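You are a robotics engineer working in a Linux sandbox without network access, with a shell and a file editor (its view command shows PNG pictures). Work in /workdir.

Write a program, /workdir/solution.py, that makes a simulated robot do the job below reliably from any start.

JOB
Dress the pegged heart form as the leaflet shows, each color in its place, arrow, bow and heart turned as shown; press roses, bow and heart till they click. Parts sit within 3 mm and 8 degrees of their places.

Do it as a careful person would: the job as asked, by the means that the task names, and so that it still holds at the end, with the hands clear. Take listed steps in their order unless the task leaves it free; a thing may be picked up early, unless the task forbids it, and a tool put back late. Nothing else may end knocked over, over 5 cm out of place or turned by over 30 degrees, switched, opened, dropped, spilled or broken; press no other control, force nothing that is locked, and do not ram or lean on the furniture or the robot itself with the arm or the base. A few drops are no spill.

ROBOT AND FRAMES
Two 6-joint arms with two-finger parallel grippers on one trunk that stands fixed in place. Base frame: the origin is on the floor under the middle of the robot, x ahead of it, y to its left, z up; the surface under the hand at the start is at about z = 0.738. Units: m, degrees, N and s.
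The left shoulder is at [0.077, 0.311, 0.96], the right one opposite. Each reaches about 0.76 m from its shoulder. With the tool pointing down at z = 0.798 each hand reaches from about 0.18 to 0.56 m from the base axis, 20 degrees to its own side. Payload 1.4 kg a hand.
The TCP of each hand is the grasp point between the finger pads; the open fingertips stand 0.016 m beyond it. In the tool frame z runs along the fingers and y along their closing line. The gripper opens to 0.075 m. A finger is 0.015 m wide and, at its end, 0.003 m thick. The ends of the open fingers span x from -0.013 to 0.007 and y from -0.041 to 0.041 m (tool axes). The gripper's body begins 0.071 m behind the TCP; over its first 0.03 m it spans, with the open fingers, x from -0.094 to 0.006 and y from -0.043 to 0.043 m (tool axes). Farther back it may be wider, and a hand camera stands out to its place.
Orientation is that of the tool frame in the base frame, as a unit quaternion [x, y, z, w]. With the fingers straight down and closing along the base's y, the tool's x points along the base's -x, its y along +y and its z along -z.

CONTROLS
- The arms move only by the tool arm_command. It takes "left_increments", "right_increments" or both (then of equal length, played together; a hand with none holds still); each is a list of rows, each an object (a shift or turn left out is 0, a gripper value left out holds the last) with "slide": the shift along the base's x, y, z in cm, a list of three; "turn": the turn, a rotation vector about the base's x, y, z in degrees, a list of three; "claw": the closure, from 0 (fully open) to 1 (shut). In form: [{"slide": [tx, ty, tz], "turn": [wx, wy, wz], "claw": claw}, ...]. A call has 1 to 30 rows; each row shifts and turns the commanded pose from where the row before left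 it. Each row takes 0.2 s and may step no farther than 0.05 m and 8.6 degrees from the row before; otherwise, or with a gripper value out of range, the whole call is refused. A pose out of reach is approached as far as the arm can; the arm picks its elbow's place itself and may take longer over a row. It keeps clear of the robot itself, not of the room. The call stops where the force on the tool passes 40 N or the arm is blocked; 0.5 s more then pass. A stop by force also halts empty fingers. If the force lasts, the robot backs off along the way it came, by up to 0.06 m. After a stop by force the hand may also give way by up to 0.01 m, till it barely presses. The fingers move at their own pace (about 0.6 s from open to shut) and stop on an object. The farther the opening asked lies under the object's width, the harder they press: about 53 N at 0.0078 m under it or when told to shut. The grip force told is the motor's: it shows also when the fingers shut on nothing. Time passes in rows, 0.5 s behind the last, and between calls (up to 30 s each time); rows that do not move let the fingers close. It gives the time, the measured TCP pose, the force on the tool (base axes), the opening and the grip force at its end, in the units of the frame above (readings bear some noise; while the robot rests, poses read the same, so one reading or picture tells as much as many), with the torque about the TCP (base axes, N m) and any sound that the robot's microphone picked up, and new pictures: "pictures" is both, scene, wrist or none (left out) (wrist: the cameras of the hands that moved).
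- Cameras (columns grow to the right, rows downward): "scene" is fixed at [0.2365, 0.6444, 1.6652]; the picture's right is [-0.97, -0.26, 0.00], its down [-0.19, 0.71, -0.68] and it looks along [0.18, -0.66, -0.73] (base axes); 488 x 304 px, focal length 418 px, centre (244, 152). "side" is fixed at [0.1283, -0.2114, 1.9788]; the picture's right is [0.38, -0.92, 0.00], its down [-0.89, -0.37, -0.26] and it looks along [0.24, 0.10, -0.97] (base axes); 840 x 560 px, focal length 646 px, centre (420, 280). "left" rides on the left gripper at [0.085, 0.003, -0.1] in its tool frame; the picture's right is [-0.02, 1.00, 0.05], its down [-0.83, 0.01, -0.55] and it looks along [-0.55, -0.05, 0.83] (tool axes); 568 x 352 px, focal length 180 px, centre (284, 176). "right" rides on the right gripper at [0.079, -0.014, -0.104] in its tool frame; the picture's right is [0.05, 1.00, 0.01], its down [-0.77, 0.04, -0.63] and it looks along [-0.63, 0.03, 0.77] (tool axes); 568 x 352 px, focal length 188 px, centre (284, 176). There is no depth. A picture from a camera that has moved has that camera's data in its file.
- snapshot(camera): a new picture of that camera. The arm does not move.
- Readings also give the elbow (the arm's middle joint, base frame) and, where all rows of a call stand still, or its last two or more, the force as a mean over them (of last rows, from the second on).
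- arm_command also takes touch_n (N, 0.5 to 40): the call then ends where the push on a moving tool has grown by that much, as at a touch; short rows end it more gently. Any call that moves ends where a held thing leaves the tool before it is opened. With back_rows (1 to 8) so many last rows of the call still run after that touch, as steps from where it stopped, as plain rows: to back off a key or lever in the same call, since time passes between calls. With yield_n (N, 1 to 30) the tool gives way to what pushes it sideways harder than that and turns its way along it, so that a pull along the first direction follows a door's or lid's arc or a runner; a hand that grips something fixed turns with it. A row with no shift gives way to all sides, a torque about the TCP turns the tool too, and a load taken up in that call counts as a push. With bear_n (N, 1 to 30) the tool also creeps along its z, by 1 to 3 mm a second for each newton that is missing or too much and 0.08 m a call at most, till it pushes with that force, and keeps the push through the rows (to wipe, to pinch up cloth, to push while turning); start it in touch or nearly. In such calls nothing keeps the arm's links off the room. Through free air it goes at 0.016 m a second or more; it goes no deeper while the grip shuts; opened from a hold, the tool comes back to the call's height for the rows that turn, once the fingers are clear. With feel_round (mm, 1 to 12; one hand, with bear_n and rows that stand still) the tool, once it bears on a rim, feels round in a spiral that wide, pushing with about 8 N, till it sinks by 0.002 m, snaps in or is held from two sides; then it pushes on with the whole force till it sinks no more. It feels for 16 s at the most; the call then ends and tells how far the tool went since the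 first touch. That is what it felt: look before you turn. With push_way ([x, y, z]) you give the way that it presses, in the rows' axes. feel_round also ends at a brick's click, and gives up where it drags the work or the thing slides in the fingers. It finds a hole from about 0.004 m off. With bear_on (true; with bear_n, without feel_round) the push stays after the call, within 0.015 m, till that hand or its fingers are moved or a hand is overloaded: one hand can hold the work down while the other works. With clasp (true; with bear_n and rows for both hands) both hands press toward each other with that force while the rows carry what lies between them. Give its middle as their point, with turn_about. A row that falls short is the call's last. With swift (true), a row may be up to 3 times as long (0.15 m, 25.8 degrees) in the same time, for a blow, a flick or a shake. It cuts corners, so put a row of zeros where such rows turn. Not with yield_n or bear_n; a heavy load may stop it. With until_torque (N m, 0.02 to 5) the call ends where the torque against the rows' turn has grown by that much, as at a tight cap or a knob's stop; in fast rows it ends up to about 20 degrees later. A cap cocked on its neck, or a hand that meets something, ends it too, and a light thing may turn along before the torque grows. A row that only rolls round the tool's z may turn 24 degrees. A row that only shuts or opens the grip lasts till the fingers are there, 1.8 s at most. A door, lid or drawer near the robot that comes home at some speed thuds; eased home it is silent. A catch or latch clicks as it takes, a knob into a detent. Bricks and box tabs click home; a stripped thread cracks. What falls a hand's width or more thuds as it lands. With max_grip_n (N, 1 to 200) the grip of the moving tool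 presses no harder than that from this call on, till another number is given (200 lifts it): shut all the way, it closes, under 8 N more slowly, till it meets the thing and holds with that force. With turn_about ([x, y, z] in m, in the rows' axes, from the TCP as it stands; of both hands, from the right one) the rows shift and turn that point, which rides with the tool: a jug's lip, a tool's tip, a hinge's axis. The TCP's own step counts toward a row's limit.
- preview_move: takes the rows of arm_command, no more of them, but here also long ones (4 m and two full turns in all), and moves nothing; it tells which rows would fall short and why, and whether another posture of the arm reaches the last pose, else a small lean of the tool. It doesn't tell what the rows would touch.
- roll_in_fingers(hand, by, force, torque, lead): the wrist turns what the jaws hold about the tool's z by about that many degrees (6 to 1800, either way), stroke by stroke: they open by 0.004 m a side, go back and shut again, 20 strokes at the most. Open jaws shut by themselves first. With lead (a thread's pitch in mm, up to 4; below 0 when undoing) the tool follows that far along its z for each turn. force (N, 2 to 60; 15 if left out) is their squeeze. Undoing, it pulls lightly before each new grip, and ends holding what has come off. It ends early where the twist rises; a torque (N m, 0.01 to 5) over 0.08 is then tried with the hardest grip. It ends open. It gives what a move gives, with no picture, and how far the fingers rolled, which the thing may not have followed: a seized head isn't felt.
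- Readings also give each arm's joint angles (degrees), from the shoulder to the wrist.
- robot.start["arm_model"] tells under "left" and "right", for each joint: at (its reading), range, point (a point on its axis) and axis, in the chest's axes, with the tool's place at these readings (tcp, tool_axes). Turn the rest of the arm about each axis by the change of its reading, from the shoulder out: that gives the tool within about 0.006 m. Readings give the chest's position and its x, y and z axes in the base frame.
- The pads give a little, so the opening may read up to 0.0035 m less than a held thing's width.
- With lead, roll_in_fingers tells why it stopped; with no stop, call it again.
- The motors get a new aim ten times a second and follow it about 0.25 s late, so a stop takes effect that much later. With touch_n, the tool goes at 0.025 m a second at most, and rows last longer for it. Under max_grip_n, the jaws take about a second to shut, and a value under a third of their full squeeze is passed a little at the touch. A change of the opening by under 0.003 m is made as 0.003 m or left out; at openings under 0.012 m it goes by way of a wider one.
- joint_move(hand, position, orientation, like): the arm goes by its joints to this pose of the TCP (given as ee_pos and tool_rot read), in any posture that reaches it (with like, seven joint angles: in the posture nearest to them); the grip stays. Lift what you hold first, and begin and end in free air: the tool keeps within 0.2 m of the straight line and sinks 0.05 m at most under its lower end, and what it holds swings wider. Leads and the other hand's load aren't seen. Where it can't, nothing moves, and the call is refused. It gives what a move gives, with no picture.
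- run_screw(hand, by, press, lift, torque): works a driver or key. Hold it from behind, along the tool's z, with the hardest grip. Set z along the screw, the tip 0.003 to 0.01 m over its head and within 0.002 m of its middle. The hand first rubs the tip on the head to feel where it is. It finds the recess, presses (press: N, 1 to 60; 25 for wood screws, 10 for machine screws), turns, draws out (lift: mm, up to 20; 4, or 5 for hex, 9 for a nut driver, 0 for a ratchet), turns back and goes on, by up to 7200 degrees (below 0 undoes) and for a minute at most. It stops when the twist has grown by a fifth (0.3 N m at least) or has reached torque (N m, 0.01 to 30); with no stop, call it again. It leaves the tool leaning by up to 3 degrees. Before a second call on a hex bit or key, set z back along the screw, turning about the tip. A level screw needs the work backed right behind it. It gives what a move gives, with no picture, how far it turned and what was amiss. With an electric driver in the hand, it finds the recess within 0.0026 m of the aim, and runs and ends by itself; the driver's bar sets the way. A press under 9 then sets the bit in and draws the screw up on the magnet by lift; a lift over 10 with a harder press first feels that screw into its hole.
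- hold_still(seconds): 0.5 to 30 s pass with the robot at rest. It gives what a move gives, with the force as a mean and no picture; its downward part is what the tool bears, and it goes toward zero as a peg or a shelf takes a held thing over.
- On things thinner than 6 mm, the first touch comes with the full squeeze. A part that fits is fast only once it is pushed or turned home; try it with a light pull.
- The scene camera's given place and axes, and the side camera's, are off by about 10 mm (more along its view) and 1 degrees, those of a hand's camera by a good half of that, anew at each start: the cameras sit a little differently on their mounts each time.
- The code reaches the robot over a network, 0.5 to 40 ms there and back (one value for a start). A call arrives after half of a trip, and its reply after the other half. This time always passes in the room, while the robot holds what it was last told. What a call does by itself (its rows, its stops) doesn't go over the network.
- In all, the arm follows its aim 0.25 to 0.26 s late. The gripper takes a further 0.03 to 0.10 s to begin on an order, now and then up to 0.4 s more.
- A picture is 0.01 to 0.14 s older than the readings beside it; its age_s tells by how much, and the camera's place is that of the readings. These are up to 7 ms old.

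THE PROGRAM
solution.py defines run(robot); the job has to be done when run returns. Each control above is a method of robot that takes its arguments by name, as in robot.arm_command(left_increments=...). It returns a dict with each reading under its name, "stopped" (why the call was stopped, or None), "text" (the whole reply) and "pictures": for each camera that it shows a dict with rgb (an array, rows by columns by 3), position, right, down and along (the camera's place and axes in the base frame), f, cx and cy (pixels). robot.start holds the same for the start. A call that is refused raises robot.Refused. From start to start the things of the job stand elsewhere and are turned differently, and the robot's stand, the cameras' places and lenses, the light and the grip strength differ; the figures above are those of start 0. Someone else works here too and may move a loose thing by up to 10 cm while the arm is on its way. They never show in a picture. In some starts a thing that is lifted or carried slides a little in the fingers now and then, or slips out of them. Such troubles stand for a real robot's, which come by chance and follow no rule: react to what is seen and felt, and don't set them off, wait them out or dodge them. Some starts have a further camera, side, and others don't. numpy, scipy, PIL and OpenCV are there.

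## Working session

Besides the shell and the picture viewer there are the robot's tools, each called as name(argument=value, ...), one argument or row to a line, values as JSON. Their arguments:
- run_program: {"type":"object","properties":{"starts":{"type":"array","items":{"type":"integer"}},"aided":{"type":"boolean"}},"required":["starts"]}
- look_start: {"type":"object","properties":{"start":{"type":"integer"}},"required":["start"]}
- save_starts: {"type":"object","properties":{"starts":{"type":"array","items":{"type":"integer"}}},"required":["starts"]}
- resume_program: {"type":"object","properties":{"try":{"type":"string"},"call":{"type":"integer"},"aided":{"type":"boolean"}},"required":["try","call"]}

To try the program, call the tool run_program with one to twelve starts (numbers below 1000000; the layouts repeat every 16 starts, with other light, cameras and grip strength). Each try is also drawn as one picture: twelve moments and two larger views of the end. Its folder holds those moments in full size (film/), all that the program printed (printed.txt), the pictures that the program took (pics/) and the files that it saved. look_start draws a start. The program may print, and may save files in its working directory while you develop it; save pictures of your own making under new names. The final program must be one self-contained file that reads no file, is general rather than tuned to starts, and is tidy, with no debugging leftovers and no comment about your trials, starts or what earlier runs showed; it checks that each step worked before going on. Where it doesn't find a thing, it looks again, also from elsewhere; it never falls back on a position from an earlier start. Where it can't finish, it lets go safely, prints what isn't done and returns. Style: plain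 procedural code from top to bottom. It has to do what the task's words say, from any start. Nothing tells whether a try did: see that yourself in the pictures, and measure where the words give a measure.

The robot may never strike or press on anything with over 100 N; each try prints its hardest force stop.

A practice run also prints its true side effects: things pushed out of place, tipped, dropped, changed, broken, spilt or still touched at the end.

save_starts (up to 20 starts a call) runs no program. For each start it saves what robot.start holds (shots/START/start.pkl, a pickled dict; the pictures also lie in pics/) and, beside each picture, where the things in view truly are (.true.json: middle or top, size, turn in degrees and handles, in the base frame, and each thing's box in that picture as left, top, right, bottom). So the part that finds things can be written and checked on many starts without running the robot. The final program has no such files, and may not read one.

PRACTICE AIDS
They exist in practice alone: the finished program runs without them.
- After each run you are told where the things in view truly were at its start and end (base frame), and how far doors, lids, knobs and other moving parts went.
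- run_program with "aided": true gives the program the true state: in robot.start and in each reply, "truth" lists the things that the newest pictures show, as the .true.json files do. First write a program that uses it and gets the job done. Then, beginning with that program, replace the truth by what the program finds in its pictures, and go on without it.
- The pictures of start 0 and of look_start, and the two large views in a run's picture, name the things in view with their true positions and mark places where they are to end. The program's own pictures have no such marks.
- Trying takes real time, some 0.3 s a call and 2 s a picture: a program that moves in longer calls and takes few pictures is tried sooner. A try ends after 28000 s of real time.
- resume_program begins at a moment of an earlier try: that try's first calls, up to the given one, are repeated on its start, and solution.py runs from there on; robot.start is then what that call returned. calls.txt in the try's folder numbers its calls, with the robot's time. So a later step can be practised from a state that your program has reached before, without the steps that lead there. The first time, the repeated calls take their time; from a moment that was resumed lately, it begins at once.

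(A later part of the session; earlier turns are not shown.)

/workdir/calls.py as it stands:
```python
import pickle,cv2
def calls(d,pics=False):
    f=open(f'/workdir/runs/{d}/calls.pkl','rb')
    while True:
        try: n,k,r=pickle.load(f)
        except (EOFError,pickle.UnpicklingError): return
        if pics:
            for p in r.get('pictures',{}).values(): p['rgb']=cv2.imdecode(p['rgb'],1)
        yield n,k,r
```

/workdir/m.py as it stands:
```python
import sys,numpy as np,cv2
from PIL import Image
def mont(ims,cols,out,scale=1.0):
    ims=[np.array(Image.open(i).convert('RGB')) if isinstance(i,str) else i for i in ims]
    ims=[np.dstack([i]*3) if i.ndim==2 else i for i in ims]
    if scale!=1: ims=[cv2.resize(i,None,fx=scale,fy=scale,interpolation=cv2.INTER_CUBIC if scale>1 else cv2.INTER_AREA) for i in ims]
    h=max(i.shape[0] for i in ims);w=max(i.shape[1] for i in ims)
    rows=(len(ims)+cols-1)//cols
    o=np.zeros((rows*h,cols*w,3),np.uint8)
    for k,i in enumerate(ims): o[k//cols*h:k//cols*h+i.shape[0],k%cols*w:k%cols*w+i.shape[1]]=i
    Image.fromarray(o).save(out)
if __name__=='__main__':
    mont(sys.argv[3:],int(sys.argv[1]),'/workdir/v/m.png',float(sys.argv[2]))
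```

```bash
cd /workdir; cat src/60_plan.py src/70_handle.py
```

```text
# ---------------------------------------------------------------- choosing grasps

# Ways to grip the flat parts: the point between the fingers (mm), the fingertips' height, the hand's heading
# in the part's frame, the part's width there, and a cost.
GRIPS = {"heart": [((0, 0), 4, 0, 45, 5), ((-6.2, 3.3), 4, 44.4, 44, 0), ((6.2, 3.3), 4, -44.4, 44, 0),
                   ((0, 9), 4, 90, 51, 0.8)],
         "bow": [((0, 0), 6.5, 0, 21, 0), ((0, 0), 6.5, 15, 21, 0.4), ((0, 0), 6.5, -15, 21, 0.4),
                 ((24.7, -3.5), 6, -32, 20, 2.5), ((-24.7, -3.5), 6, 32, 20, 2.5)],
         "arrow": [((x, 0), 3.5, 0, 16.4, 0) for x in (0, 25, -25, 45, -45, 65, -65)],
         "form": [((a + b) / 2, -15, np.arctan2(*(b - a)[::-1]) / DEG, 2 * HALF_BAND, 0)
                  for a, b in zip(PEGS[[1, 2, 3, 4, 9, 10, 11, 12]], PEGS[[2, 3, 4, 5, 10, 11, 12, 13]])]}
# Banked sideways, the hand reaches farther.
BANKS = {"form": (0,), "heart": (0,), "bow": (0, 15, -15, 20, -20), "arrow": (0, 9, -9)}


def yaws_at(arm, point):
    """The ways that the hand can face over a point."""
    return (np.round(bearing(arm, point) / (15 * DEG)) + np.arange(-7, 8)) * 15 * DEG


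def grasps(world, arm, kind, pose):
    """Tool poses that hold a part which lies so, each with the part's width there and a cost."""
    size = world["scale"] * MM
    if kind != "rose":
        for ((x, y), tip, yaw, width, cost), back, tilt, bank in itertools.product(
                GRIPS[kind], (0, 180), np.arange(-20, 46, 5) * DEG, np.array(BANKS[kind]) * DEG):
            height = tip * MM + 7 * MM * abs(np.sin(tilt)) + width * size / 2 * abs(bank)
            turn, untilted = tool_turn((yaw + back) * DEG, tilt, bank), tool_turn((yaw + back) * DEG, 0, bank)
            tool = pose @ frame([x * size, y * size, height] - untilted[:, 2] * 15 * MM * np.cos(tilt), turn)
            yield tool, width * size, cost + ((tilt / DEG - 5) / 30) ** 2 + abs(bank / DEG) / 1.5
        return
    point = carry(pose, UP * BLOOM_HEIGHT * size)
    ground = part_balls("rose", pose, world["scale"])[:, 2].min()
    if np.sin(lean(pose)) < 0.2:
        yaws = yaws_at(arm, point)
    else:
        yaws = np.arctan2(pose[1, 2], pose[0, 2]) + np.array([0, np.pi])
    for yaw, tilt in itertools.product(yaws, [-45, -38, *range(-30, 46, 5), 48]):
        tool = frame(point + [np.clip(PLATE_FRONT + 0.02 - point[0], 0, 4 * MM), 0, 0], tool_turn(yaw, tilt * DEG))
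        sunk = ground + 4 * MM - carry(tool, FINGER[:, :3])[:, 2].min()
        back = max(sunk / np.cos(tilt * DEG), 6 * MM if tilt > 40 else 0)
        yield tool @ frame([0, 0, -back]), BLOOM_WIDTH * size, 0


def opening_for(width):
    return min(width + 12 * MM, OPENING)


def best_opening(world, arm, part, tool, width):
    """The opening that leaves the fingers the most room, both inside and outside."""
    blocks, joints = obstacles(world, arm, (part, *world["arms"].values())), readings_for(arm, tool)

    def crowding(opening):
        gaps = np.r_[(opening - width) / 2, gaps_to(blocks, arm_balls(arm, joints, opening)[:2 * len(FINGER)])]
        return np.exp(-gaps / (4 * MM)).sum() + 2 * opening
    return min(np.linspace(opening_for(width), OPENING, 12), key=crowding)


def withdrawn(tool, height):
    """The tool pose lifted, and if it is close to the robot's base plate, also moved away from that."""
    return frame([height * (tool[0, 3] < PLATE_FRONT + 0.035), 0, height]) @ tool


def awkwardness(arm, blocks, tool, width):
    """The cost of coming down to a tool pose; infinite where the arm can't."""
    joints = readings_for(arm, tool)
    room = np.minimum(joints - LOWEST, HIGHEST - joints) - np.array([2, 2, 2, 4, 4, 4]) * DEG
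    if room.min() < 0:
        return np.inf
    balls = arm_balls(arm, joints, opening_for(width))
    gaps = gaps_to(blocks, balls)
    near, lifts = blocks[gaps < 0.06], [(withdrawn(tool, height) - tool)[:, 3] for height in (0.012, 0.025, 0.04)]
    # The robot itself keeps the hand off its plate, as if the fingers were wide open.
    wide = hand_balls(chain(arm, joints)[0], OPENING)
    gaps[PLATE_BLOCK] = min(gaps[PLATE_BLOCK], gaps_to([blocks[PLATE_BLOCK]], wide)[0] - 1.5 * MM)
    if gaps.min() < 1 * MM or min(gaps_to(near, balls + lift).min() for lift in lifts) < 1 * MM:
        return np.inf
    failures = sum(np.exp(-norm(between(tool, pose) / np.repeat([0.04, 20 * DEG], 3)) ** 2) for pose in arm["failures"])
    # A stretched elbow counts most, as the arm then can't be steered finely.
    return (3 * np.exp(-gaps / (4 * MM)).sum() + 2 * failures + np.exp(-room / (10 * DEG)) @ [1, 1, 12, 1, 1, 1]
            + 0.3 * (joints[5] / (90 * DEG)) ** 2 + (joints[4] / (40 * DEG)) ** 2)


def holds(world, arm, part, pose):
    """The ways for an arm to pick up a part that lies so, cheapest first: cost, tool pose, width."""
    blocks, best = obstacles(world, arm, (part, *world["arms"].values())), {}
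    for index, (tool, width, cost) in enumerate(grasps(world, arm, part["kind"], pose)):
        cost += awkwardness(arm, blocks, tool, width)
        key = tuple(np.round(pose[:3, 2] @ tool[:3, :3] * 20)) if part["kind"] == "rose" else index
        if cost < best.get(key, (np.inf,))[0]:
            best[key] = cost, tool, width
    return sorted(best.values(), key=lambda hold: hold[0])


def setting(arm, blocks, kind, grip, width, target):
    """The best way to bring a held part to a target: the cost, and the part's pose, which for a rose may be turned."""
    targets = [target]
    if kind == "rose":
        ahead = heading(target @ inv(grip)) + np.pi
        targets = [nudged(target, np.r_[0, 0, 0, 0, 0, yaw - ahead]) for yaw in yaws_at(arm, target[:3, 3])]
    return min(((awkwardness(arm, blocks, each @ inv(grip), width), each) for each in targets), key=lambda way: way[0])


def slant_of(grip):
    """The hand's tilt at which a rose that it holds so is upright."""
    return np.arctan2(-grip[0, 2], -grip[2, 2])


def grip_on(kind, tool, pose):
    """How a part that lies so will sit in the fingers; a flat one turns its sides square to them."""
    grip = inv(tool) @ pose
    if kind in ("rose", "bow"):
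        return grip
    pivot, turn = 10 * MM * UP, rotation_of(np.cross(grip[:3, 2], unit(grip[:3, 2] * [1, 0, 1])))
    return frame(pivot, turn) @ frame(-pivot) @ grip


def handicap(world, arm, kind, grip):
    """The cost of seating a part that is held so: the camera has to see a rose's socket under the bloom and both holes
    of the arrow, and a bow stays level only between level fingers."""
    if kind == "rose":
        slant = slant_of(grip) / DEG
        if not 3 < slant < 50:
            return np.inf
        return ((slant - 22) / (18 if slant > 22 else 10)) ** 2 + max(slant - 38, 0) / 4
    if kind == "arrow":
        _, down, along = carry(inv(arm["mount"]) @ grip, layers(ARROW_HOLES, ARROW_TOP) * world["scale"] * MM).T
        margin = arm["field"] - np.abs(np.arctan2(down, along)).max()
        return ((grip[0, 3] + 0.045) / 0.04) ** 2 + 8 * ramp(margin, 9 * DEG, 0) ** 2
    return 40 * abs(grip[1, 2])


def direct_move(world, part, pose, target):
    """The best way for one arm to take a part from a pose to its place, or None."""
    moves = []
    for arm in world["arms"].values() if lean(pose) < 15 * DEG else ():
        blocks = obstacles(world, arm, (part, *world["arms"].values()))
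        for cost, tool, width in holds(world, arm, part, pose):
            grip = grip_on(part["kind"], tool, pose)
            cost += handicap(world, arm, part["kind"], grip)
            if cost < min([move["cost"] for move in moves], default=np.inf):
                extra, goal = setting(arm, blocks, part["kind"], grip, width, target)
                if extra < np.inf:
                    moves.append(dict(cost=cost + extra, arm=arm, part=part, hold=inv(pose) @ tool, width=width,
                                      goal=goal))
    return min(moves, key=lambda move: move["cost"], default=None)


def free_spots(world, part):
    """Level poses on the board or the table with room round them for this part, in random order."""
    kind, chance = part["kind"], world["chance"]
    blocks = np.delete(obstacles(world, world["arms"]["left"], (part, *world["arms"].values())), TABLE_BLOCK, 0)
    low, high = world["board outline"].min(0) - 0.12, world["board outline"].max(0) + 0.12
    for point in layers(chance.uniform(low, high, (12000, 2)), 0):
        pose = frame(point + ground_height(world, point) * UP, spin(2, chance.uniform(0, 2 * np.pi)))
        balls = part_balls(kind, pose, world["scale"])
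        rim = cv2.convexHull(np.float32(balls[:, :2]))[:, 0]
        on_board = depth_in(world["board outline"], point) > (0.035 if kind == "rose" else 0.05)
        beside = all(depth_in(world["board outline"], corner) < -0.012 for corner in rim)
        on_table = all(depth_in(world["table outline"], corner) > 0.05 for corner in rim)
        if (on_board or beside) and on_table and gaps_to(blocks, balls).min() > 0.022:
            yield pose


def laying(world, arm, blocks, part, grip, width, spot):
    """The best way to set a held part down at a spot: the cost, its pose when let go, and that in which it will lie.

    A rose is set upright; one that is upset is turned far enough to tip onto its side."""
    if part["kind"] != "rose":
        return awkwardness(arm, blocks, spot @ inv(grip), width), spot, spot
    upset, slant, ways = lean(part["pose"]) > 115 * DEG, slant_of(grip), [(np.inf, spot, spot)]
    tilts = np.sign(slant) * (np.array([48, 42, 36, 30]) * DEG if upset else abs(slant) - np.array([0, 6]) * DEG)
    for tilt, turn in itertools.product(tilts, np.arange(-100, 101, 25) * DEG):
        pose = resting(world, "rose", spot[:3, 3], tool_turn(bearing(arm, spot[:3, 3]) + turn, tilt) @ grip[:3, :3])
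        if lean(pose) < 103 * DEG:
            cost = awkwardness(arm, blocks, raised(pose, 2 * MM) @ inv(grip), width)
            cost += (lean(pose) / (80 * DEG)) ** 6 if upset else lean(pose) / (4 * DEG)
            tipped = spin(2, np.arctan2(pose[1, 2], pose[0, 2])) @ spin(1, 62 * DEG)
            ways.append((cost, pose, resting(world, "rose", spot[:3, 3], tipped) if upset else spot))
    return min(ways, key=lambda way: way[0])


def onward_cost(world, part, pose, target):
    """How hard it will be to go on with a part that lies so."""
    if lean(pose) > 15 * DEG:
        return min([cost + (slant_of(inv(tool) @ pose) / (30 * DEG)) ** 2 for arm in world["arms"].values()
                    for cost, tool, _ in holds(world, arm, part, pose)], default=np.inf)
    move = direct_move(world, part, pose, target)
    if move:
        return move["cost"]
    off = between(pose, target)
    return 30 + 30 * norm(off[:3]) + 10 * abs(off[5]) * (part["kind"] != "rose")


def relay_move(world, part, target):
    """The best way to put a part down where it can be taken better, or None."""
    pose, takings, moves = part["pose"], [], []
    for arm in world["arms"].values():
        blocks = obstacles(world, arm, (part, *world["arms"].values()))
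        takings += [(cost, arm, blocks, tool, width) for cost, tool, width in holds(world, arm, part, pose)[:25]]
    for spot in itertools.islice(free_spots(world, part), 250 if takings else 0):
        best = dict(cost=np.inf)
        for cost, arm, blocks, tool, width in sorted(takings, key=lambda taking: taking[0]):
            if cost + 1 < best["cost"] and norm((spot[:3, 3] - arm["base"])[:2]) < 0.66:
                extra, goal, rest = laying(world, arm, blocks, part, grip_on(part["kind"], tool, pose), width, spot)
                if cost + extra < best["cost"]:
                    best = dict(cost=cost + extra, arm=arm, part=part, hold=inv(pose) @ tool, width=width,
                                goal=goal, rest=rest)
        least = min([move["cost"] for move in moves], default=np.inf)
        if best["cost"] < np.inf:
            best["cost"] += 2 * norm(spot[:3, 3] - part["pose"][:3, 3])
            best["cost"] += onward_cost(world, part, best["rest"], target) if best["cost"] < least else 0
            moves.append(best)
        if len(moves) > max(20, 4 * least):
            break
    return min([move for move in moves if move["cost"] < np.inf], key=lambda move: move["cost"], default=None)


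def place_of(world, spot):
    return frame(np.array(spot[:3]) * world["scale"] * MM, spin(2, spot[3]))


def hardship(world):
    """The cost of the place on the form that is hardest to reach."""
    costs = []
    for name, spot in STEPS:
        kind, target = name.split()[-1], world["form"] @ place_of(world, spot)
        costs.append(min([cost + handicap(world, arm, kind, inv(tool) @ target) for arm in world["arms"].values()
                          for cost, tool, _ in holds(world, arm, dict(kind=kind), target)], default=100))
    return max(costs)


def form_slide(world):
    """The best way to slide the form a little, where its places are hard to reach: arm, tool pose, shift; or None."""
    present, moves = hardship(world), []
    things = world["furniture"] + part_blocks(world, world["parts"])
    for shift in layers(circle(0.03, count=8), 0) if present > 6 else ():
        after = dict(world, form=frame(shift) @ world["form"])
        room = gaps_to(things, part_balls("form", after["form"], world["scale"])).min()
        if room > 0.012 and (cost := hardship(after)) < present - 1:
            for arm in world["arms"].values():
                blocks = obstacles(after, arm, world["arms"].values())
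                moves += [(3 * cost + extra + awkwardness(arm, blocks, frame(shift) @ tool, width), arm, tool, shift)
                          for extra, tool, width in holds(world, arm, dict(kind="form"), world["form"])]
    best = min(moves, key=lambda move: move[0], default=[np.inf])
    return best[1:] if best[0] < np.inf else None


# ---------------------------------------------------------------- handling

# By how many degrees a part is likely to pitch and yaw between the fingers.
PLAY = {"rose": (0.5, 0.01), "heart": (0.7, 6), "bow": (0.7, 6), "arrow": (0.7, 3)}


def is_clear(kind, agreement, share):
    """Whether colours and outline fit as well as they do on a part that stands level."""
    return agreement + share > 0.55 and (agreement + 2 * share > 1.5 if kind == "rose" else share > 0.33)


def sight_part(world, view, part, reach, wary):
    """Measures a lying part afresh. Tells whether it still lies there; if wary, only where that is plain to see."""
    view, spread = unhidden(world, view, part), np.r_[reach / 2, reach / 2, 2.5 * MM, LYING[part["kind"]][3:5], 5 * DEG]
    rough, agreement, area = fit_colours(world, part["name"], part["pose"], [view], reach, np.diag(spread[:3]))
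    pose, share = best_fit(fit_part(world, part["kind"], start, [view], spread, (4, 2.5, 1.5), frame(start[:3, 3]))
                           for start in (part["pose"], rough))
    note("sight", show(between(part["pose"], rough))[:3], agreement, show(between(part["pose"], pose))[[0, 1, 2, 5]], share)  #D
    shot(world, view, [(part["kind"], pose)], "sight")  #D
    if area == 0:    # it is hidden from the camera
        return not wary
    level = lean(pose) < 15 * DEG
    moved = norm(between(part["pose"], pose)[:2]) > reach
    doubtful = wary and level and (moved or not is_clear(part["kind"], agreement, share))
    if doubtful or agreement + share < 0.55 or (part["kind"] != "rose" and share < 0.5):
        return False
    part["pose"] = pose if share > 0.3 and level else rough
    return True


def vanished(world, view):
    """The loose parts in whose places the picture shows bare ground."""
    masks = [cover(view, [carry(part["pose"], corners) for _, corners in pieces_of(world, part["kind"])]) * view["free"]
             for part in loose_parts(world)]
    return [part for part, mask in zip(loose_parts(world), masks)
            if best_views([view], middle_of(world, part["name"], part["pose"]), 1)
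            and (material(view, "ground") * mask).sum() > 0.8 * mask.sum() + 30]


def check_grip(world, arm, fresh=False):
    """Measures how the part sits in the fingers, when it is freshly gripped or has slid.

    Gives the picture, and whether the part was seen well in it."""
    view, part = look(arm), arm["load"]
    if arm["width"] < 8 * MM:
        raise RuntimeError("the " + part["name"] + " has left the fingers")
    upward, seen = arm["pose"][2, :3], in_hand(view)
    ahead = unit(np.cross([0, 1, 0], upward))
    pivot = frame([0, 0, 0], np.array([ahead, np.cross(upward, ahead), upward]).T)
    spread = np.array([3 * MM, 3 * MM, 2 * MM, 0.01 * DEG, *np.multiply(PLAY[part["kind"]], DEG)])
    local = dict(world, form=inv(arm["pose"]) @ world["form"])
    rough, agreement, _ = fit_colours(local, part["name"], arm["grip"], [seen], 0.012, (pivot[:3, :3] * spread[:3]).T)
    grip, share = best_fit(fit_part(world, part["kind"], start, [seen], spread, (4, 2.5, 1.5), pivot)
                           for start in (arm["grip"], rough))
    before, after = (project(seen, ends_of(world, part, each)) for each in (arm["grip"], grip))
    slide = norm(after - before, axis=1).max()
    note("grip", show(between(inv(pivot) @ arm["grip"], inv(pivot) @ rough))[:3], agreement, show(between(inv(pivot) @ arm["grip"], inv(pivot) @ grip)), share, "slide", slide, arm["width"], true_tilt(world, part))  #D
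    if fresh or slide > (3.5 if part["kind"] == "bow" else 1.5):
        arm["grip"], part["pose"] = grip, arm["pose"] @ grip
    return view, is_clear(part["kind"], agreement, share)


def lift(world, arm):
    """Lifts the held part, after drawing it out from under whatever overhangs it."""
    tool, part, blocks = arm["pose"], arm["load"], obstacles(world, arm)
    balls = np.vstack([hand_balls(tool, arm["width"]), part_balls(part["kind"], part["pose"], world["scale"])])
    enough = np.minimum(gaps_to(blocks, balls) - 1 * MM, 4 * MM)

    def crowding(step):
        ways = [step / 2] + [step + (withdrawn(tool, height) - tool)[:3, 3] for height in np.linspace(0, 0.04, 6)]
        gaps = np.min([gaps_to(blocks, balls + np.r_[way, 0]) for way in ways], 0)
        return (enough - gaps).clip(0).sum() + 0.1 * norm(step)
    step = min(np.vstack([np.zeros(3), turned((0.015, 0.003), (0.03, 0.003))[::2]]), key=crowding)
    if step.any():
        note("drawn out", step / MM)  #D
        glide(arm, frame(step) @ tool, 0.007, rest=0)
    glide(arm, frame(step) @ withdrawn(tool, 0.04), rest=0)


def pick(world, move):
    """Picks a part up. Tells whether it lay as expected; if not, it has been looked for again."""
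    arm, part = move["arm"], move["part"]
    park(world, other_arm(world, arm))
    tool, lever = part["pose"] @ move["hold"], LEVERS[part["kind"]] / 3
    arm["plan"] = tool
    travel(world, arm, withdrawn(tool, 0.05), best_opening(world, arm, part, tool, move["width"]), 2, picture=True)
    for height, reach in ((0.025, 0.016), (0, 0.008), (None, 0.006)):
        view, wary = look(arm), reach > 0.01 and world["doubts"] < 2
        gone = vanished(world, view) if sight_part(world, view, part, reach, wary) else [part]
        if gone and world["doubts"] < 4:    # what the search finds in the same place time and again is there
            world["doubts"] += 1
            note("GONE", [each["name"] for each in gone])  #D
            look_again(world, gone)
            return False
        tool = part["pose"] @ move["hold"]
        if height is not None:
            glide(arm, withdrawn(tool, height), 0.007, rest=2, picture=True)
    note("down", show(between(tool, arm["pose"])))  #D
    world["doubts"] = 0
    steer(arm, np.eye(4), tool, lever, (3 if part["kind"] == "rose" else 1.6) * MM)
    if norm(between(tool, arm["pose"])[:3]) > 8 * MM:
        raise RuntimeError("the hand does not get to the " + part["name"])
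    stay(arm, 4, width=0, picture=True)
    if abs(arm["width"] + MM - move["width"]) > 7 * MM:
        note("width", arm["width"], move["width"])  #D
        raise RuntimeError("the fingers did not close on the " + part["name"])
    arm.update(load=part, grip=grip_on(part["kind"], arm["pose"], part["pose"]), origin=part["pose"], clicks=0)
    check_grip(world, arm, fresh=True)
    lift(world, arm)
    return True


def locate_place(world, view, place):
    """Where this picture shows a place on the form, which may have been pushed a little."""
    form, share = fit_work(world, view, world["form"], world["form"] @ place)
    for radius in (7 * MM, 14 * MM):
        if share < 0.6:
            starts = [frame(shift) @ world["form"] for shift in layers(circle(radius, count=8), 0)]
            form, share = best_fit([fit_work(world, view, start, start @ place) for start in starts] + [(form, share)])
    note("form", show(between(world["form"] @ place, form @ place)), share)  #D
    if share < 0.4:
        raise RuntimeError("the form is not where it was")
    move_form(world, form)
    return form @ place


def feel_for_peg(arm, drop):
    """Lets the part down by the shoulder, then feels round till it sinks onto its peg."""
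    point, shoulder = arm["load"]["pose"][:3, 3], np.eye(6)[1]
    start = np.where(shoulder, arm["joints"] + friction(arm, arm["joints"]), arm["aim"])
    end = start - shoulder * drop / motion_matrix(arm, arm["joints"], point)[2, 1]
    command(arm, np.linspace(start, end, 6), touching=True)
    note("lowered", ((arm["pose"] @ arm["grip"])[:3, 3] - point) / MM, drop, arm["force"])  #D
    point = (arm["pose"] @ arm["grip"])[:3, 3]  #D
    play(arm, [{}] * 3, bear_n=14, feel_round=10, push_way=[0, 0, -1])
    note("felt", ((arm["pose"] @ arm["grip"])[:3, 3] - point) / MM, arm["clicks"])  #D
    reset_aim(arm)


def press(arm, sunk=np.inf):
    """Pushes the held part straight down, and ever harder once it has sunk to a height. Tells whether it clicked."""
    joints, aim = arm["joints"], arm["aim"]
    give = motion_matrix(arm, joints, arm["load"]["pose"][:3, 3])[2] / STIFFNESS
    for force in (12, 19, 26, 32, 38):
        stopped = command(arm, [(arm["aim"] + joints - force * give) / 2] + [joints - force * give] * 3, touching=True)
        if stopped or arm["clicks"] or arm["load"]["pose"][2, 3] > sunk:
            break
    note("pressed", force, arm["force"], (arm["load"]["pose"][2, 3] - sunk) / MM, arm["clicks"] > 0)  #D
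    if not stopped:
        command(arm, np.linspace(arm["aim"], joints if arm["clicks"] else aim, 4)[1:], touching=True)
    return arm["clicks"] > 0


def dab(arm, spot):
    """Lifts the held part a little and sets it lightly down on a spot, by the shoulder and the wrist alone."""
    point, joints, shoulder = arm["load"]["pose"][:3, 3], arm["joints"], np.eye(6)[1]
    effect, drag = motion_matrix(arm, joints, point)[:3] * [0, 1, 0, 1, 1, 0], friction(arm, joints)
    change = np.linalg.lstsq(effect, spot - point, rcond=1e-6)[0]
    here = joints + (1 - shoulder) * np.clip(arm["aim"] - joints, -1.5 * drag, 1.5 * drag)
    lead, rise = (1 - shoulder) * drag * np.sign(change) * (np.abs(change) > 0.03 * DEG), shoulder * MM / effect[2, 1]
    over, on = here + change - shoulder * drag + 4 * rise, here + change + shoulder * drag
    depth = np.clip(7 * effect[2, 1] ** 2 / STIFFNESS[1] / MM, 4, 8)    # a folded arm is stiffer
    descent = [on + height * rise for height in np.linspace(1.5, -depth, 4)]
    return command(arm, [np.where(shoulder, over, here)] + [over + lead] * 3 + descent, touching=True)


def dab_for_peg(arm, top, view, count):
    """Sets the held part down where the peg's top most likely is, again and again, till it sinks and is pressed home.

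    The place is least sure along the camera's line of sight. Tells whether the part clicked."""
    flat, ahead = arm["load"]["kind"] != "rose", unit((top - view["camera"][:3, 3])[:2])
    grid = box(np.arange(-7, 7, 0.2), np.arange(-5, 5, 0.2), (0,))[:, :2]
    spots = top[:2] + (grid - [0.7, 0]) * MM @ [ahead, [-ahead[1], ahead[0]]]
    chances, heights = (1 + norm(grid / [1.7, 1.4 if flat else 1], axis=1) ** 2 / 8) ** -5, [top[2] - 1 * MM]
    for _ in range(count):
        level = np.median(heights)
        if dab(arm, np.r_[spots[chances.argmax()], level]) or arm["clicks"]:
            break
        point = arm["load"]["pose"][:3, 3]
        note("dab", (spots[chances.argmax()] - top[:2]) / MM, (point - top) / MM, arm["force"][2])  #D
        sunk = point[2] < level - 2.2 * MM and norm(point[:2] - top[:2]) < 8 * MM
        caught = np.abs(arm["aim"] - arm["joints"])[3:5].max() > 1.6 * DEG
        if (sunk or caught) and press(arm, level - 4.5 * MM):
            break
        heights.append(point[2])
        chances *= 1 - 0.9 * np.exp(-(norm(spots - point[:2], axis=1) / ((0.85 if flat else 1.3) * MM)) ** 2)
    return arm["clicks"] > 0


def seat(world, move):
    """Puts the held part on its peg and presses it home."""
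    arm, part, size = move["arm"], move["part"], world["scale"] * MM
    place, arm["plan"] = inv(world["form"]) @ move["goal"], move["goal"] @ inv(arm["grip"])
    travel(world, arm, withdrawn(arm["plan"], 0.045), rest=2, picture=True)
    view, clear = check_grip(world, arm)
    if not clear:
        raise RuntimeError("the " + part["name"] + " sits askew in the fingers")
    goal, arrow = locate_place(world, view, place), part["kind"] == "arrow"
    for attempt in range(7 if arrow else 4):
        glide(arm, raised(goal @ inv(arm["grip"]), 0.018), 0.007, picture=True)
        view = check_grip(world, arm, fresh=attempt == 2)[0]
        top = raised(locate_place(world, view, place), PEG_TOP * size)
        top[:2, 3] += world["chance"].normal(0, 0.7 * MM * (attempt > 1), 2)
        note("before", show(between(top, part["pose"])))  #D
        steer(arm, arm["grip"], top, LEVERS[part["kind"]], 0.5 * MM, 6 * MM)
        if arrow or not dab_for_peg(arm, top[:3, 3], view, 16 + 12 * attempt):
            feel_for_peg(arm, max(part["pose"][2, 3] - top[2, 3] + 6 * MM, 0))
        if arm["clicks"]:
            return
        view = check_grip(world, arm)[0]
        goal = locate_place(world, view, place)
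        note("LOWERED", attempt, show(between(goal, part["pose"])), arm["force"])  #D
        shot(world, view, [(part["kind"], part["pose"]), ("peg", goal)], "low")  #D
        misses = ends_of(world, part, part["pose"]) - ends_of(world, part, goal)
        if misses[:, 2].max() > (4.5 + 2 * attempt * arrow) * MM:
            # It rests on the peg's top, which tells how far from the camera it is.
            ray = unit(part["pose"][:3, 3] - view["camera"][:3, 3])
            part["pose"][:3, 3] += ray * np.clip(0.7 * (PEG_TOP * size - misses[:, 2].max()) / ray[2], -3 * MM, 3 * MM)
            arm["grip"] = inv(arm["pose"]) @ part["pose"]
        elif norm(misses[:, :2].mean(0)) < 3 * MM and (misses[:, 2].min() < 4.5 * MM if arrow else press(arm)):
            return
    raise RuntimeError("the " + part["name"] + " does not go home")


def let_go(world, arm):
    part, arm["load"] = arm["load"], None
    stay(arm, 3, width=best_opening(world, arm, part, arm["pose"], arm["width"]))
    glide(arm, withdrawn(arm["pose"], 0.05), picture=True)


def set_down(world, arm, goal, rest):
    """Lets the held part go at a pose on the board or the table, and sees whether it comes to rest as expected."""
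    part = arm["load"]
    tool = arm["plan"] = goal @ inv(arm["grip"])
    travel(world, arm, withdrawn(tool, 0.04), rest=2, picture=True)
    check_grip(world, arm)
    for step, short in ((0.005, 9 * MM), (0.003, 0), (0.002, 0)):
        gap = part_balls(part["kind"], part["pose"], world["scale"])[:, 2].min() - ground_height(world, tool[:3, 3])
        if gap > short + 2 * MM:
            glide(arm, frame([*tool[:2, 3], arm["pose"][2, 3] - gap + short], tool[:3, :3]), step, touching=True)
    note("set down", show(between(goal, part["pose"])), arm["force"])  #D
    let_go(world, arm)
    part["pose"] = rest
    if max(lean(rest), lean(arm["origin"])) > 15 * DEG or not sight_part(world, look(arm), part, 0.016, wary=True):
        look_again(world, [part])


def slide_form(world, arm, tool, shift):
    """Takes the form by its band and slides it over the board."""
    note("===== slide form", arm["name"], tool[:3, 3], shift / MM)  #D
    park(world, other_arm(world, arm))
    travel(world, arm, withdrawn(tool, 0.05), best_opening(world, arm, None, tool, 2 * HALF_BAND * MM), 2)
    glide(arm, tool, 0.007, rest=2)
    steer(arm, np.eye(4), tool, 0.02, 2 * MM)
    stay(arm, 4, width=0)
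    tool, goal = arm["pose"], frame(shift + 2 * MM * UP) @ arm["pose"]
    glide(arm, goal, 0.004, rest=2)
    steer(arm, np.eye(4), goal, 0.1, 2.5 * MM)
    move_form(world, arm["pose"] @ inv(tool) @ world["form"])
    let_go(world, arm)
    views = study(world, arm, world["form"][:3, 3], 0.04, 3)
    find_form_again(world, views)
    for view in views:
        locate_place(world, view, np.eye(4))
```

```bash
cd /workdir; cat src/80_job.py; cat lg.sh; cat dev.py | head -80
```

```text
# ---------------------------------------------------------------- the job

def is_done(world, step):
    return any(part.get("step") == step for part in world["parts"])


def relay(world, move):
    note("===== relay", describe(move), move["goal"][:2, 3] * 100, lean(move["goal"]) / DEG)  #D
    if pick(world, move):
        set_down(world, move["arm"], move["goal"], move["rest"])


def make_way(world, parts, target):
    """Brings one of these parts to where it can be taken better, or else clears a neighbour away."""
    neighbours = [each for each in loose_parts(world) if each["name"] != parts[0]["name"]
                  and norm(each["pose"][:3, 3] - parts[0]["pose"][:3, 3]) < 0.11]
    for part in parts + sorted(neighbours, key=lambda each: norm(each["pose"][:3, 3] - parts[0]["pose"][:3, 3])):
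        if move := relay_move(world, part, target):
            return relay(world, move)
    raise RuntimeError("no way to take the " + parts[0]["name"])


def mount(world, move, step):
    """Seats the held part, lets it go and checks it. An arrow that is not down on its pegs stays a loose part."""
    part = move["part"]
    seat(world, move)
    part.update(step=step, place=place_of(world, step[1]))
    let_go(world, move["arm"])
    part["pose"], view = world["form"] @ part["place"], look(move["arm"])
    if is_astray(world, [view], part):
        if part["kind"] != "arrow":
            raise RuntimeError("the " + part["name"] + " is not seen in its place")
        part["pose"] = arrow_on_form(world, view, part, part["pose"])
        del part["step"], part["place"]


def work_on(world, step):
    """Does the next thing that a step of the leaflet needs."""
    name, target = step[0], world["form"] @ place_of(world, step[1])
    parts = [part for part in loose_parts(world) if part["name"] == name]
    if not parts:
        raise RuntimeError("no " + name + " in sight")
    doubtful = [part for part in parts if lean(part["pose"]) > 15 * DEG and not part["seen close"]]
    move = min(filter(None, (direct_move(world, part, part["pose"], target) for part in parts)),
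               key=lambda move: move["cost"], default=None)
    move and note("=====", describe(move))  #D
    if move is None and doubtful:
        look_again(world, doubtful[:1])
    elif move is None:
        make_way(world, parts, target)
    elif move["cost"] > 6 and (easier := relay_move(world, move["part"], target)) and easier["cost"] + 2 < move["cost"]:
        relay(world, easier)
    elif pick(world, move):
        mount(world, move, step)


def free_hands(world):
    """Puts down what a hand still holds, and lifts the hands clear."""
    for arm in world["arms"].values():
        part = arm["load"]
        if part and "place" not in part and arm["width"] > 8 * MM:
            glide(arm, raised(arm["pose"], 0.04))
            set_down(world, arm, arm["origin"], arm["origin"])
        if arm["load"] or arm["pose"][2, 3] < world["table"] + 0.09:
            let_go(world, arm)


def explore(world):
    """Measures the arms and finds form, board, leaflet and parts."""
    views = get_bearings(world)
    map_room(world, views)
    find_parts(world, views)


def look_over(world):
    """Looks at the finished work from several sides."""
    middle = world["form"][:3, 3]
    views = study(world, nearest_arm(world, middle), middle, 0.05, 5)
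    astray = [part for part in world["parts"] if is_astray(world, views, part)]
    forget(world, astray)
    if astray:
        raise RuntimeError("the " + astray[0]["name"] + " is not in its place")


def dress_form(world):
    """Always works on the first of the leaflet's steps that is not done, and takes stock after every mishap."""
    patience, shaken, slide = 110, False, form_slide(world)
    while patience > 0:
        patience -= 1
        try:
            if shaken:
                free_hands(world)
                take_stock(world)
                shaken = False
            save_world(world)  #D
            steps = [step for step in STEPS if not is_done(world, step)]
            if slide:
                slide_form(world, *slide)
            elif steps:
                work_on(world, steps[0])
            else:
                return look_over(world)
        except world["mishaps"] as mishap:
            print("Trying again:", mishap)
            note("MISHAP", mishap)  #D
            patience, shaken = patience - 4, True
        slide = None
        for arm in world["arms"].values():
            arm["failures"] += [arm["plan"]] * (shaken and arm["plan"] is not None)
            arm["plan"] = None


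def attempt(world, action, *arguments):
    """Tries an action up to three times. Tells whether it went through."""
    for _ in range(3):
        try:
            action(world, *arguments)
            return True
        except world["mishaps"] as mishap:
            print("Held up:", mishap)
    return False


def run(robot):
    robot = wrap_robot(robot)  #D
    world = dict(arms={name: new_arm(robot, name) for name in ("left", "right")}, furniture=[], parts=[],
                 form=frame([0, 0, TABLE_HEIGHT + 0.028]), table=TABLE_HEIGHT + 0.04, doubts=0,
                 chance=np.random.default_rng(1), mishaps=(RuntimeError, robot.Refused))
    if attempt(world, explore):
        attempt(world, dress_form)
        attempt(world, free_hands)
    for arm in world["arms"].values():
        attempt(world, park, arm)
    undone = [step[0] for step in STEPS if not is_done(world, step)]
    print("Not done: " + ", ".join(undone) if undone else "The form is dressed.")
# lg.sh dir lo hi [pattern] [width]
grep -v "reply: \['stops so far: [0-9]*, the hardest at [0-9]* N'\]" /workdir/runs/$1/log.txt | awk -F'[][ ]' -v a=$2 -v b=$3 '$2>=a && $2<=b' | grep -E "${4:-.}" | sed -e "s/the \(left\|right\) tool went since the first touch://" -e "s/'stops so far: [0-9]*, the hardest at [0-9]* N', //" -e 's/stopped in row [0-9]* (\(left\|right\) hand): //' -e 's/; the commanded pose.*//' -e 's/  */ /g' | cut -c1-${5:-150}

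# ---- development only
import pickle as _pk, time as _time
np.set_printoptions(precision=2,suppress=True,linewidth=200)
class Rec:
    def __init__(s,robot):
        s.r=robot;s.start=robot.start;s.Refused=robot.Refused;s.f=open('calls.pkl','wb');s.last=robot.start;s.n=0;s.t=robot.start.get('t',0);s.put('start',{},robot.start)
    def put(s,name,k,r):
        r=dict(r);r['pictures']={a:dict(b,rgb=cv2.imencode('.png',b['rgb'],[cv2.IMWRITE_PNG_COMPRESSION,1])[1]) for a,b in r.get('pictures',{}).items()}
        _pk.dump((name,k,r),s.f);s.f.flush()
    def __getattr__(s,name):
        def f(**k):
            if _time.time()-_T0>_LIMIT[0] or s.n>1000: raise TimeoutError('watchdog')
            try: r=getattr(s.r,name)(**k)
            except s.Refused as e:
                s.put(name,k,{'refused':str(e)});note('REFUSED',name,str(e)[:200]);raise
            s.n+=1;s.put(name,k,r);s.last=r;s.t=r.get('t',s.t)
            x=[l for l in r['text'].split('\n') if not l.startswith(('t:','left_','right_','chest','left joints','right joints','stops so far'))]
            if name!='preview_move' and (x or r['stopped']): note('  reply:',[l[:150] for l in x] or r['stopped'])
            return r
        return f
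_T0=_time.time();_LIMIT=[9000]
_log=open('log.txt','w');_R=[None]
def note(*a):
    print(f'[{_R[0].n} {_R[0].t:.0f}]' if _R[0] else '',*[round(float(x),4) if isinstance(x,(float,np.floating)) else x for x in a],file=_log,flush=True)
def wrap_robot(robot):
    _R[0]=Rec(robot);return _R[0]
def things(name): return [t for t in _R[0].last.get('truth',[]) if t['name'].endswith(name)]
def tool_at(p,yaw,tilt): return frame(p,spin(2,yaw*DEG)@spin(1,-tilt*DEG)@DOWN)
def save_world(world):
    w=dict(world,arms={k:dict(a,robot=None,picture=None) for k,a in world['arms'].items()},mishaps=None)
    _pk.dump(w,open(f'w{_R[0].n}.pkl','wb'))
def load_world(robot,path):
    w=_pk.load(open(path,'rb'));w['mishaps']=(RuntimeError,robot.Refused);w.setdefault('doubts',0);w.setdefault('chance',np.random.default_rng(1))
    for a in w['arms'].values(): a['robot']=robot;take_readings(a,robot.start);a['picture']=None;a.setdefault('failures',[]);a.setdefault('plan',None)
    for p in w['parts']: p.setdefault('seen close',False)
    return w
def describe(m):
    a=m['arm'];T=m['part']['pose']@m['hold'];m=dict(m,grip=grip_on(m['part']['kind'],T,m['part']['pose']));U=m['goal']@inv(m['grip'])
    return f"{m['part']['name']} {m['part']['pose'][:2,3]*100} {a['name'][0].upper()} tilt{np.degrees(np.arcsin(-T[2,0])):.0f}>{np.degrees(np.arcsin(-U[2,0])):.0f} roll{readings_for(a,T)[5]/DEG:.0f}>{readings_for(a,U)[5]/DEG:.0f}"+(f" w{m['width']/MM:.0f} x{inv(m['grip'])[0,3]/MM:.0f} bank{np.degrees(np.arcsin(T[2,1])):.0f}" if m['part']['kind']!='rose' else '')+f" ={m['cost']:.1f}"
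def truth_parts(world,T=None):
    T=T or _R[0].last['truth'];f=[t for t in T if 'form' in t['name']]
    if f and 'G' not in world: f=f[0];world['G']=world['form']@inv(frame([*f['centre'][:2],f['foot_top_z'][0]+.02*world['scale']],spin(2,f['yaw']*DEG)))
    o=[];s=world['scale']*MM
    for t in T:
        k=t['name'].split()[-1]
        if k in SHAPES:
            off,dy={'rose':((0,0),0),'heart':((0,0),-24.3),'bow':((-4,12.5),0),'arrow':((1,0),0)}[k]
            o.append(dict(kind=k,pose=world['G']@frame(t['centre'],spin(2,t['yaw']*DEG)@spin(0,t['tilt']*DEG))@frame([off[0]*s,off[1]*s,-t['size'][2]/2],spin(2,dy*DEG))))
    return o
_shots=[0]
def shot(world,view,items,tag='',half=None):
    P=[project(view,carry(T,p)) for k,T in items for _,p,_ in silhouette(view,pieces_of(world,k) if k!='peg' else [('x',layers(circle(2.5),0,9)*MM)],T)]
    uv=np.vstack(P) if P else view['centre'][None];c=(uv.min(0)+uv.max(0))/2;h=half or np.abs(uv-c).max()*1.2+6
    im=cv2.warpAffine(view['rgb'],np.array([[h/150,0,c[0]-h],[0,h/150,c[1]-h]]),(300,300),flags=cv2.INTER_CUBIC|cv2.WARP_INVERSE_MAP)
    for u in (uv-c+h)*150/h: cv2.circle(im,(int(u[0]+.5),int(u[1]+.5)),0,(255,255,0))
    im=im[::-1,::-1,::-1].copy();cv2.putText(im,f'{_R[0].n if _R[0] else ""} {tag}',(3,14),0,.45,(255,255,0));cv2.imwrite(f's{_shots[0]:03d}.png',im);_shots[0]+=1
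def show(c): return np.asarray(c)*np.repeat([1e3,1/DEG],3)
def true_tilt(world,part):
    T=things(part['kind'])
    if not T: return ''
    t=min(T,key=lambda t:norm(t['centre']-part['pose'][:3,3]));return f"true tilt {t['tilt']} yaw {t['yaw']} mine {lean(part['pose'])/DEG:.1f}"
def start_truth(i):
    import json,glob
    o=[]
    for f in glob.glob(f'/workdir/shots/{i}/pics/*.true.json'):
        for t in json.load(open(f))['things']:
            t.pop('box',None)
            if t not in o:o.append(t)
    return o
```

```bash
cd /workdir; ./lg.sh 031_start1610 321 430 . 220
```

```text
[321 632] mounted pink rose 1 [0.] 0.867
[321 632] ===== pink rose [22.29 8.16] R tilt35>35 roll110>-23 =4.7
[324 644] sight [-4.77 1.32 0.65] 1.1631 [-1.98 0.99 2.56 -0.72] 0.5625
[325 645] sight [-0.33 0.07 0.24] 1.2962 [ 1.09 -0.12 1.11 1.55] 0.6952
[326 647] sight [-0.25 -0.48 0.37] 1.296 [-0.07 -0.3 0.46 -1.09] 0.7944
[326 647] down [ 2.21 1. -0.18 0.1 -0.2 0.95]
[326 647] steered 0 [0. 0.19 0. 0.61 0.49 0. ]
[327 649] grip [ 0.4 -1.4 0.27] 1.3412 [ 0.85 -1.08 -0.4 -0. -0.07 0. ] 0.881 slide 1.5129 0.0413 
[331 661] grip [0.46 0.26 0.56] 1.2935 [-1.16 -0.13 1.18 -0. -0.11 0. ] 0.5422 slide 0.6292 0.0413 
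[331 661] form [-2.4 -2.27 -1.4 -0.17 0.43 -0.17] 0.875
[332 663] grip [ 1.1 -0.86 1.13] 1.1361 [ 0.3 0.23 -0.22 -0. -0.06 0. ] 0.5783 slide 0.2552 0.0413 
[332 663] form [-0.12 0.67 -0.89 -0.03 0.48 0.01] 0.8421
[332 663] before [-4.7 0.82 6.4 -0. 0.86 0.36]
[334 666] steered 2 [0. 0.08 0. 0.65 0.79 0. ]
[335 668] dab [-0.69 0.09] [ 0.23 -0.33 -4.94] 1.5
[337 670] reply: ["right hand out of reach, approached as far as the arm can: row 2 (row 2: the arm would meet the robot's body; short by 0.011 m and 2.0 degrees)"]
[339 672] reply: ["right hand out of reach, approached as far as the arm can: row 3 (row 3: the arm would meet the robot's body; short by 0.015 m and 3.0 degrees)", 'heard: snap']
[340 673] pressed 26 [-1.5 -1.1 5.1] -5.1045 True
[343 677] mounted pink rose 1 [0.] 0.8807
[343 677] ===== relay pink rose [17.28 -3.2 ] L tilt-25>-25 roll50>33 =7.0 [26.25 3.12] 0.0
[347 698] sight [ 0.51 -0.22 -0.01] 0.9971 [0.1 0.92 1.85 0.06] 0.5185
[348 700] sight [ 1.12 -2.11 0.02] 0.9921 [ 1.22 -1.94 2.58 -0.11] 0.7126
[349 702] sight [-1.09 -1.8 -0.03] 0.933 [-2.15 -1.5 1.21 0.1 ] 0.6207
[349 702] down [21.77 -0.11 10.44 -0.84 -2.16 2.77]
[351 704] reply: ["left hand out of reach, approached as far as the arm can: row 1 (row 1: the arm would meet the robot's body; short by 0.014 m and 4.0 degrees)"]
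[355 709] reply: ['the force on the tool passed its limit at 117 N (the readings are from after the stop)
[356 710] MISHAP the force on the tool passed its limit at 117 N (the readings are from after the stop)
[410 803] form again 0.2154 [ 14.51 5.25 -765.89 0. 0. -7.5 ]
[410 803] mounted red rose 4 [0. 0. 0. 0.] 0.8927
[410 803] mounted red rose 4 [0. 0. 0. 0.] 0.9147
[410 803] mounted red rose 4 [0. 0. 0. 0.] 0.9383
[410 803] mounted cream rose 4 [0. 0. 0. 0.] 0.9399
[410 803] mounted cream rose 4 [0. 0. 0. 0.] 0.8155
[410 803] mounted cream rose 4 [0. 0. 0. 0.] 0.809
[410 803] mounted cream rose 4 [0. 0. 0. 0.] 0.9398
[410 803] mounted pink rose 4 [0. 0. 0. 0.] 0.7675
[410 803] mounted pink rose 4 [0. 0. 0. 0.] 0.641
[410 803] mounted pink rose 4 [0. 0. 0. 0.] 0.7177
[410 803] found arrow [ 33.87 -50.92 74.67] -172 0 0.2371
[410 803] found bow [ 44.56 -41.07 74.67] -104 0 0.729
[410 803] found heart [ 31.67 -40.15 74.67] -122 0 0.73
[410 803] rose [(0, np.float64(0.98)), (30, np.float64(0.73)), (62, np.float64(0.74)), (98, np.float64(0.44)), (148, np.float64(0.44)), (180, np.float64(0.35)), (0, np.float64(0.98))]
[410 803] found cream rose [17.57 -3.22 74.67] 0 0 0.9417
[410 803] pinkness 1.0375
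[410 803] ===== relay pink rose [17.57 -3.22] R tilt-30>-30 roll-32>-84 =4.2 [28.35 13.23] 0.0
[412 826] sight [-3.84 2.04 0.11] 0.9927 [-1.68 -1.35 0.41 0.15] 0.7222
[413 828] sight [-2.11 3.22 0.26] 0.9927 [-0.51 0.49 0.43 0.36] 0.7561
[414 830] sight [1.8 1.01 0.18] 1.0148 [ 1.06 -0.06 0.55 0.48] 0.6491
[414 830] down [-2.69 -2.32 -0.65 -0.24 0.89 -1.04]
[414 830] steered 0 [0. 0.96 0. 0.8 0.27 0. ]
[415 832] grip [-0.47 -2.98 -0.19] 0.9851 [-0.85 -2.61 -0.25 -0. 0. 0. ] 0.8846 slide 3.191 0.0413 
[415 832] drawn out [ 7.5 12.99 3. ]
[419 840] grip [-1.07 0.11 -0.04] 0.9957 [-1. -0.01 1.54 0. -0.02 -0. ] 0.7037 slide 1.0155 0.0413 
[422 845] set down [-0.67 0.74 1.17 0.1 0.02 0.23] [0.2 0.5 0.7]
[424 848] sight [-0.57 2.03 -0. ] 0.9957 [-1.12 2.82 2.41 -0.47] 0.5714
[424 848] ===== pink rose [28.23 13.51] R tilt20>20 roll12>-37 =1.3
[426 856] sight [ 2.19 -0.98 -0.06] 0.8917 [ 2.18 -2.77 2.23 -0.21] 0.427
[427 858] sight [-0.8 1.12 0.43] 0.9638 [-0.64 0.57 2.4 -1.06] 0.4792
[428 860] sight [ 0.13 -1.04 -1.03] 1.0951 [ 0.78 1.43 -2.11 -0.13] 0.5619
[428 860] down [-2.96 -3.23 0.8 -0.34 0.46 0.42]
[429 862] steered 1 [0. 0.58 0. 0.22 0.35 0. ]
[430 863] grip [-0.84 1.67 -0.4 ] 1.116 [ 0.44 2.51 -0.37 0. 0.08 -0. ] 0.5443 slide 3.0345 0.0416 
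```

```bash
cd /workdir; cat q57.py; cat q16.py; ls runs/031_start1610 | head -30; cat runs/031_start1610/printed.txt; sed -n 340,365p runs/031_start1610/calls.txt | cut -c1-200
```

```text
from rp import *
d,lo,hi,what=sys.argv[1],int(sys.argv[2]),int(sys.argv[3]),sys.argv[4]
ws=sorted(int(f.split('/w')[-1][:-4]) for f in glob.glob(f'/workdir/runs/{d}/w*.pkl'));w=pickle.load(open(f'/workdir/runs/{d}/w{max([x for x in ws if x<=lo],default=ws[0])}.pkl','rb'))
if what=='form': B=blocks_of('form',w['form'],w['scale'])
else: B=part_blocks(w,[min(w['parts'],key=lambda p:norm(p['pose'][:2,3]-eval(what)))])
aim={};o=[]
for i,(n,k,r) in enumerate(calls(d)):
    if i>hi: break
    for h,a in w['arms'].items():
        if k.get('hand')==h: aim[h]=frame(k['position'],Rotation.from_quat(k['orientation']).as_matrix())
        elif h+'_increments' in k and h in aim:
            g=[]
            for row in k[h+'_increments']:
                aim[h]=nudged(aim[h],np.r_[np.array(row.get('slide',[0,0,0]))/100,np.array(row.get('turn',[0,0,0]))*DEG])
                if i>lo: g.append(gaps_to(B,arm_balls(a,joints_of(stance_of(a,aim[h])),r[h+'_gripper_width'])).min()/MM)
            if g: o.append((round(min(g)),i,h))
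print(sorted(o)[:4])
import sys
from calls import *
from m import mont
d=sys.argv[1];want=[int(x) for x in sys.argv[2:]];ims=[]
for i,(n,k,r) in enumerate(calls(d)):
    if i in want:
        for p in r['pictures'].values():
            im=cv2.imdecode(p['rgb'],1)[::-1,::-1].copy();cv2.putText(im,str(i),(5,20),0,.6,(255,255,0));ims.append(im)
    if i>max(want): break
mont(ims,min(3,len(ims)),'v/m.png')
calls.pkl
calls.txt
film
film.png
log.txt
pics
printed.txt
s000.png
s001.png
s002.png
s003.png
s004.png
s005.png
s006.png
s007.png
s008.png
s009.png
s010.png
s011.png
s012.png
s013.png
s014.png
s015.png
s016.png
s017.png
s018.png
s019.png
s020.png
s021.png
s022.png
Trying again: stopped in row 4 (left hand): the force on the tool passed its limit at 117 N (the readings are from after the stop); the commanded pose is now the measured one
The form is dressed.
340 672.8 s joint_move
341 673.9 s arm_command
342 675.2 s arm_command
343 677.1 s arm_command
344 687.8 s joint_move
345 691.1 s arm_command
346 691.9 s joint_move
347 697.8 s arm_command
348 700.0 s arm_command
349 702.2 s arm_command
350 703.6 s arm_command
351 704.4 s arm_command
352 705.2 s joint_move
353 706.5 s arm_command
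354 707.8 s arm_command
355 709.3 s arm_command
356 710.0 s joint_move
357 711.2 s arm_command
358 713.3 s arm_command
359 714.0 s joint_move
360 719.0 s arm_command
361 719.7 s joint_move
362 721.9 s arm_command
363 722.6 s joint_move
364 725.2 s arm_command
365 726.0 s joint_move
```

```bash
cd /workdir; rm -f v/m.png; python3 q16.py 031_start1610 347 348 349; cat > q61.py <<'E'
from rp import *
d,lo,hi=sys.argv[1],int(sys.argv[2]),int(sys.argv[3])
for i,(n,k,r) in enumerate(calls(d)):
    if i>hi: break
    if i>=lo and 'refused' not in r:
        h=k.get('hand') or ('left' if 'left_increments' in k else 'right' if 'right_increments' in k else None)
        if h: print(i,n[:5],h,np.round(r[h+'_ee_pos'],4),r[h+'_ft_force'],r[h+'_joint angles'],r[h+'_gripper_width'])
E
python3 q61.py 031_start1610 346 358; python3 q57.py 031_start1610 346 349 form; cat rp.py | head -30
```

```text
346 joint left [0.26 0.5  0.98] [1.0, -0.2, -0.3] [-44.8, 9.3, 0.0, 93.3, 74.6, 90.9, -2.9] 0.0751
347 arm_c left [ 0.23 -0.04  0.82] [1.1, -0.8, 0.5] [51.8, 50.2, 0.0, 77.3, 65.6, 72.1, 44.9] 0.0751
348 arm_c left [ 0.2  -0.04  0.79] [0.6, 0.4, 0.1] [54.2, 48.8, 0.0, 86.6, 57.7, 71.6, 47.6] 0.0751
349 arm_c left [ 0.2  -0.04  0.79] [3.7, 3.5, 8.0] [55.1, 46.6, 0.0, 91.2, 51.1, 71.4, 51.5] 0.0748
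350 arm_c left [ 0.19 -0.05  0.79] [3.7, 6.8, 15.0] [55.1, 47.2, 0.0, 90.4, 52.0, 70.3, 51.9] 0.0745
351 arm_c left [ 0.19 -0.05  0.79] [4.1, 8.2, 19.3] [54.8, 47.5, 0.0, 90.1, 52.4, 68.7, 51.9] 0.0745
352 joint left [ 0.19 -0.05  0.79] [0.7, 3.0, 4.7] [54.4, 47.2, 0.0, 90.0, 52.8, 69.0, 52.0] 0.0748
353 arm_c left [ 0.19 -0.05  0.8 ] [2.4, 3.1, 9.9] [53.9, 48.1, 0.0, 88.9, 54.2, 66.2, 52.0] 0.0748
354 arm_c left [ 0.19 -0.05  0.8 ] [3.1, 6.0, 17.7] [53.1, 49.5, 0.0, 87.2, 56.3, 61.9, 51.8] 0.0745
355 arm_c left [ 0.15 -0.04  0.77] [0.8, 0.0, 4.4] [54.6, 56.8, 0.0, 88.8, 57.1, 56.5, 50.1] 0.0748
356 joint left [ 0.15 -0.04  0.77] [-0.4, 1.0, 2.0] [54.5, 56.7, 0.0, 88.8, 57.1, 56.5, 50.0] 0.0748
357 arm_c left [ 0.15 -0.04  0.77] [-0.3, -0.2, 3.1] [54.5, 56.7, 0.0, 88.8, 57.1, 56.5, 50.0] 0.0748
358 arm_c left [ 0.2  -0.04  0.82] [-0.2, -0.6, -0.1] [49.2, 57.7, 0.0, 73.8, 74.2, 59.4, 44.7] 0.0751
[(31, 349, 'left'), (45, 348, 'left'), (60, 347, 'left')]
from W import *
from calls import calls
import re
def replay(d,lo=0,hi=10**9,only=None):
    "yields i, world (last saved), call args, reply, view"
    ws=sorted(int(f.split('/w')[-1][:-4]) for f in glob.glob(f'/workdir/runs/{d}/w*.pkl'));w=None
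    first=int(re.match(r'\[(\d+)',open(f'/workdir/runs/{d}/log.txt').readline()).group(1));off=first if first>50 and 'found arrow' not in open(f'/workdir/runs/{d}/log.txt').readline() else 0
    for i,(n,k,r) in enumerate(calls(d)):
        i+=off
        if i>hi: return
        v=None
        if w is not None and 'text' in r:
            for h,a in w['arms'].items():
                if h+'_increments' in k or k.get('hand')==h:
                    want=i>=lo and h in r['pictures'] and (only is None or i in only)
                    if want: r['pictures'][h]['rgb']=cv2.imdecode(r['pictures'][h]['rgb'],1)
                    take_readings(a,r)
                    if want: v=look(a)
            if i>=lo: yield i,w,k,r,v
        if i in ws and (i>=max([x for x in ws if x<lo],default=0)): w=pickle.load(open(f'/workdir/runs/{d}/w{i}.pkl','rb'))
def log(d): return [(int(m.group(1)),m.group(2)) for m in (re.match(r'\[(\d+) \d+\] (.*)',l) for l in open(f'/workdir/runs/{d}/log.txt')) if m]
```

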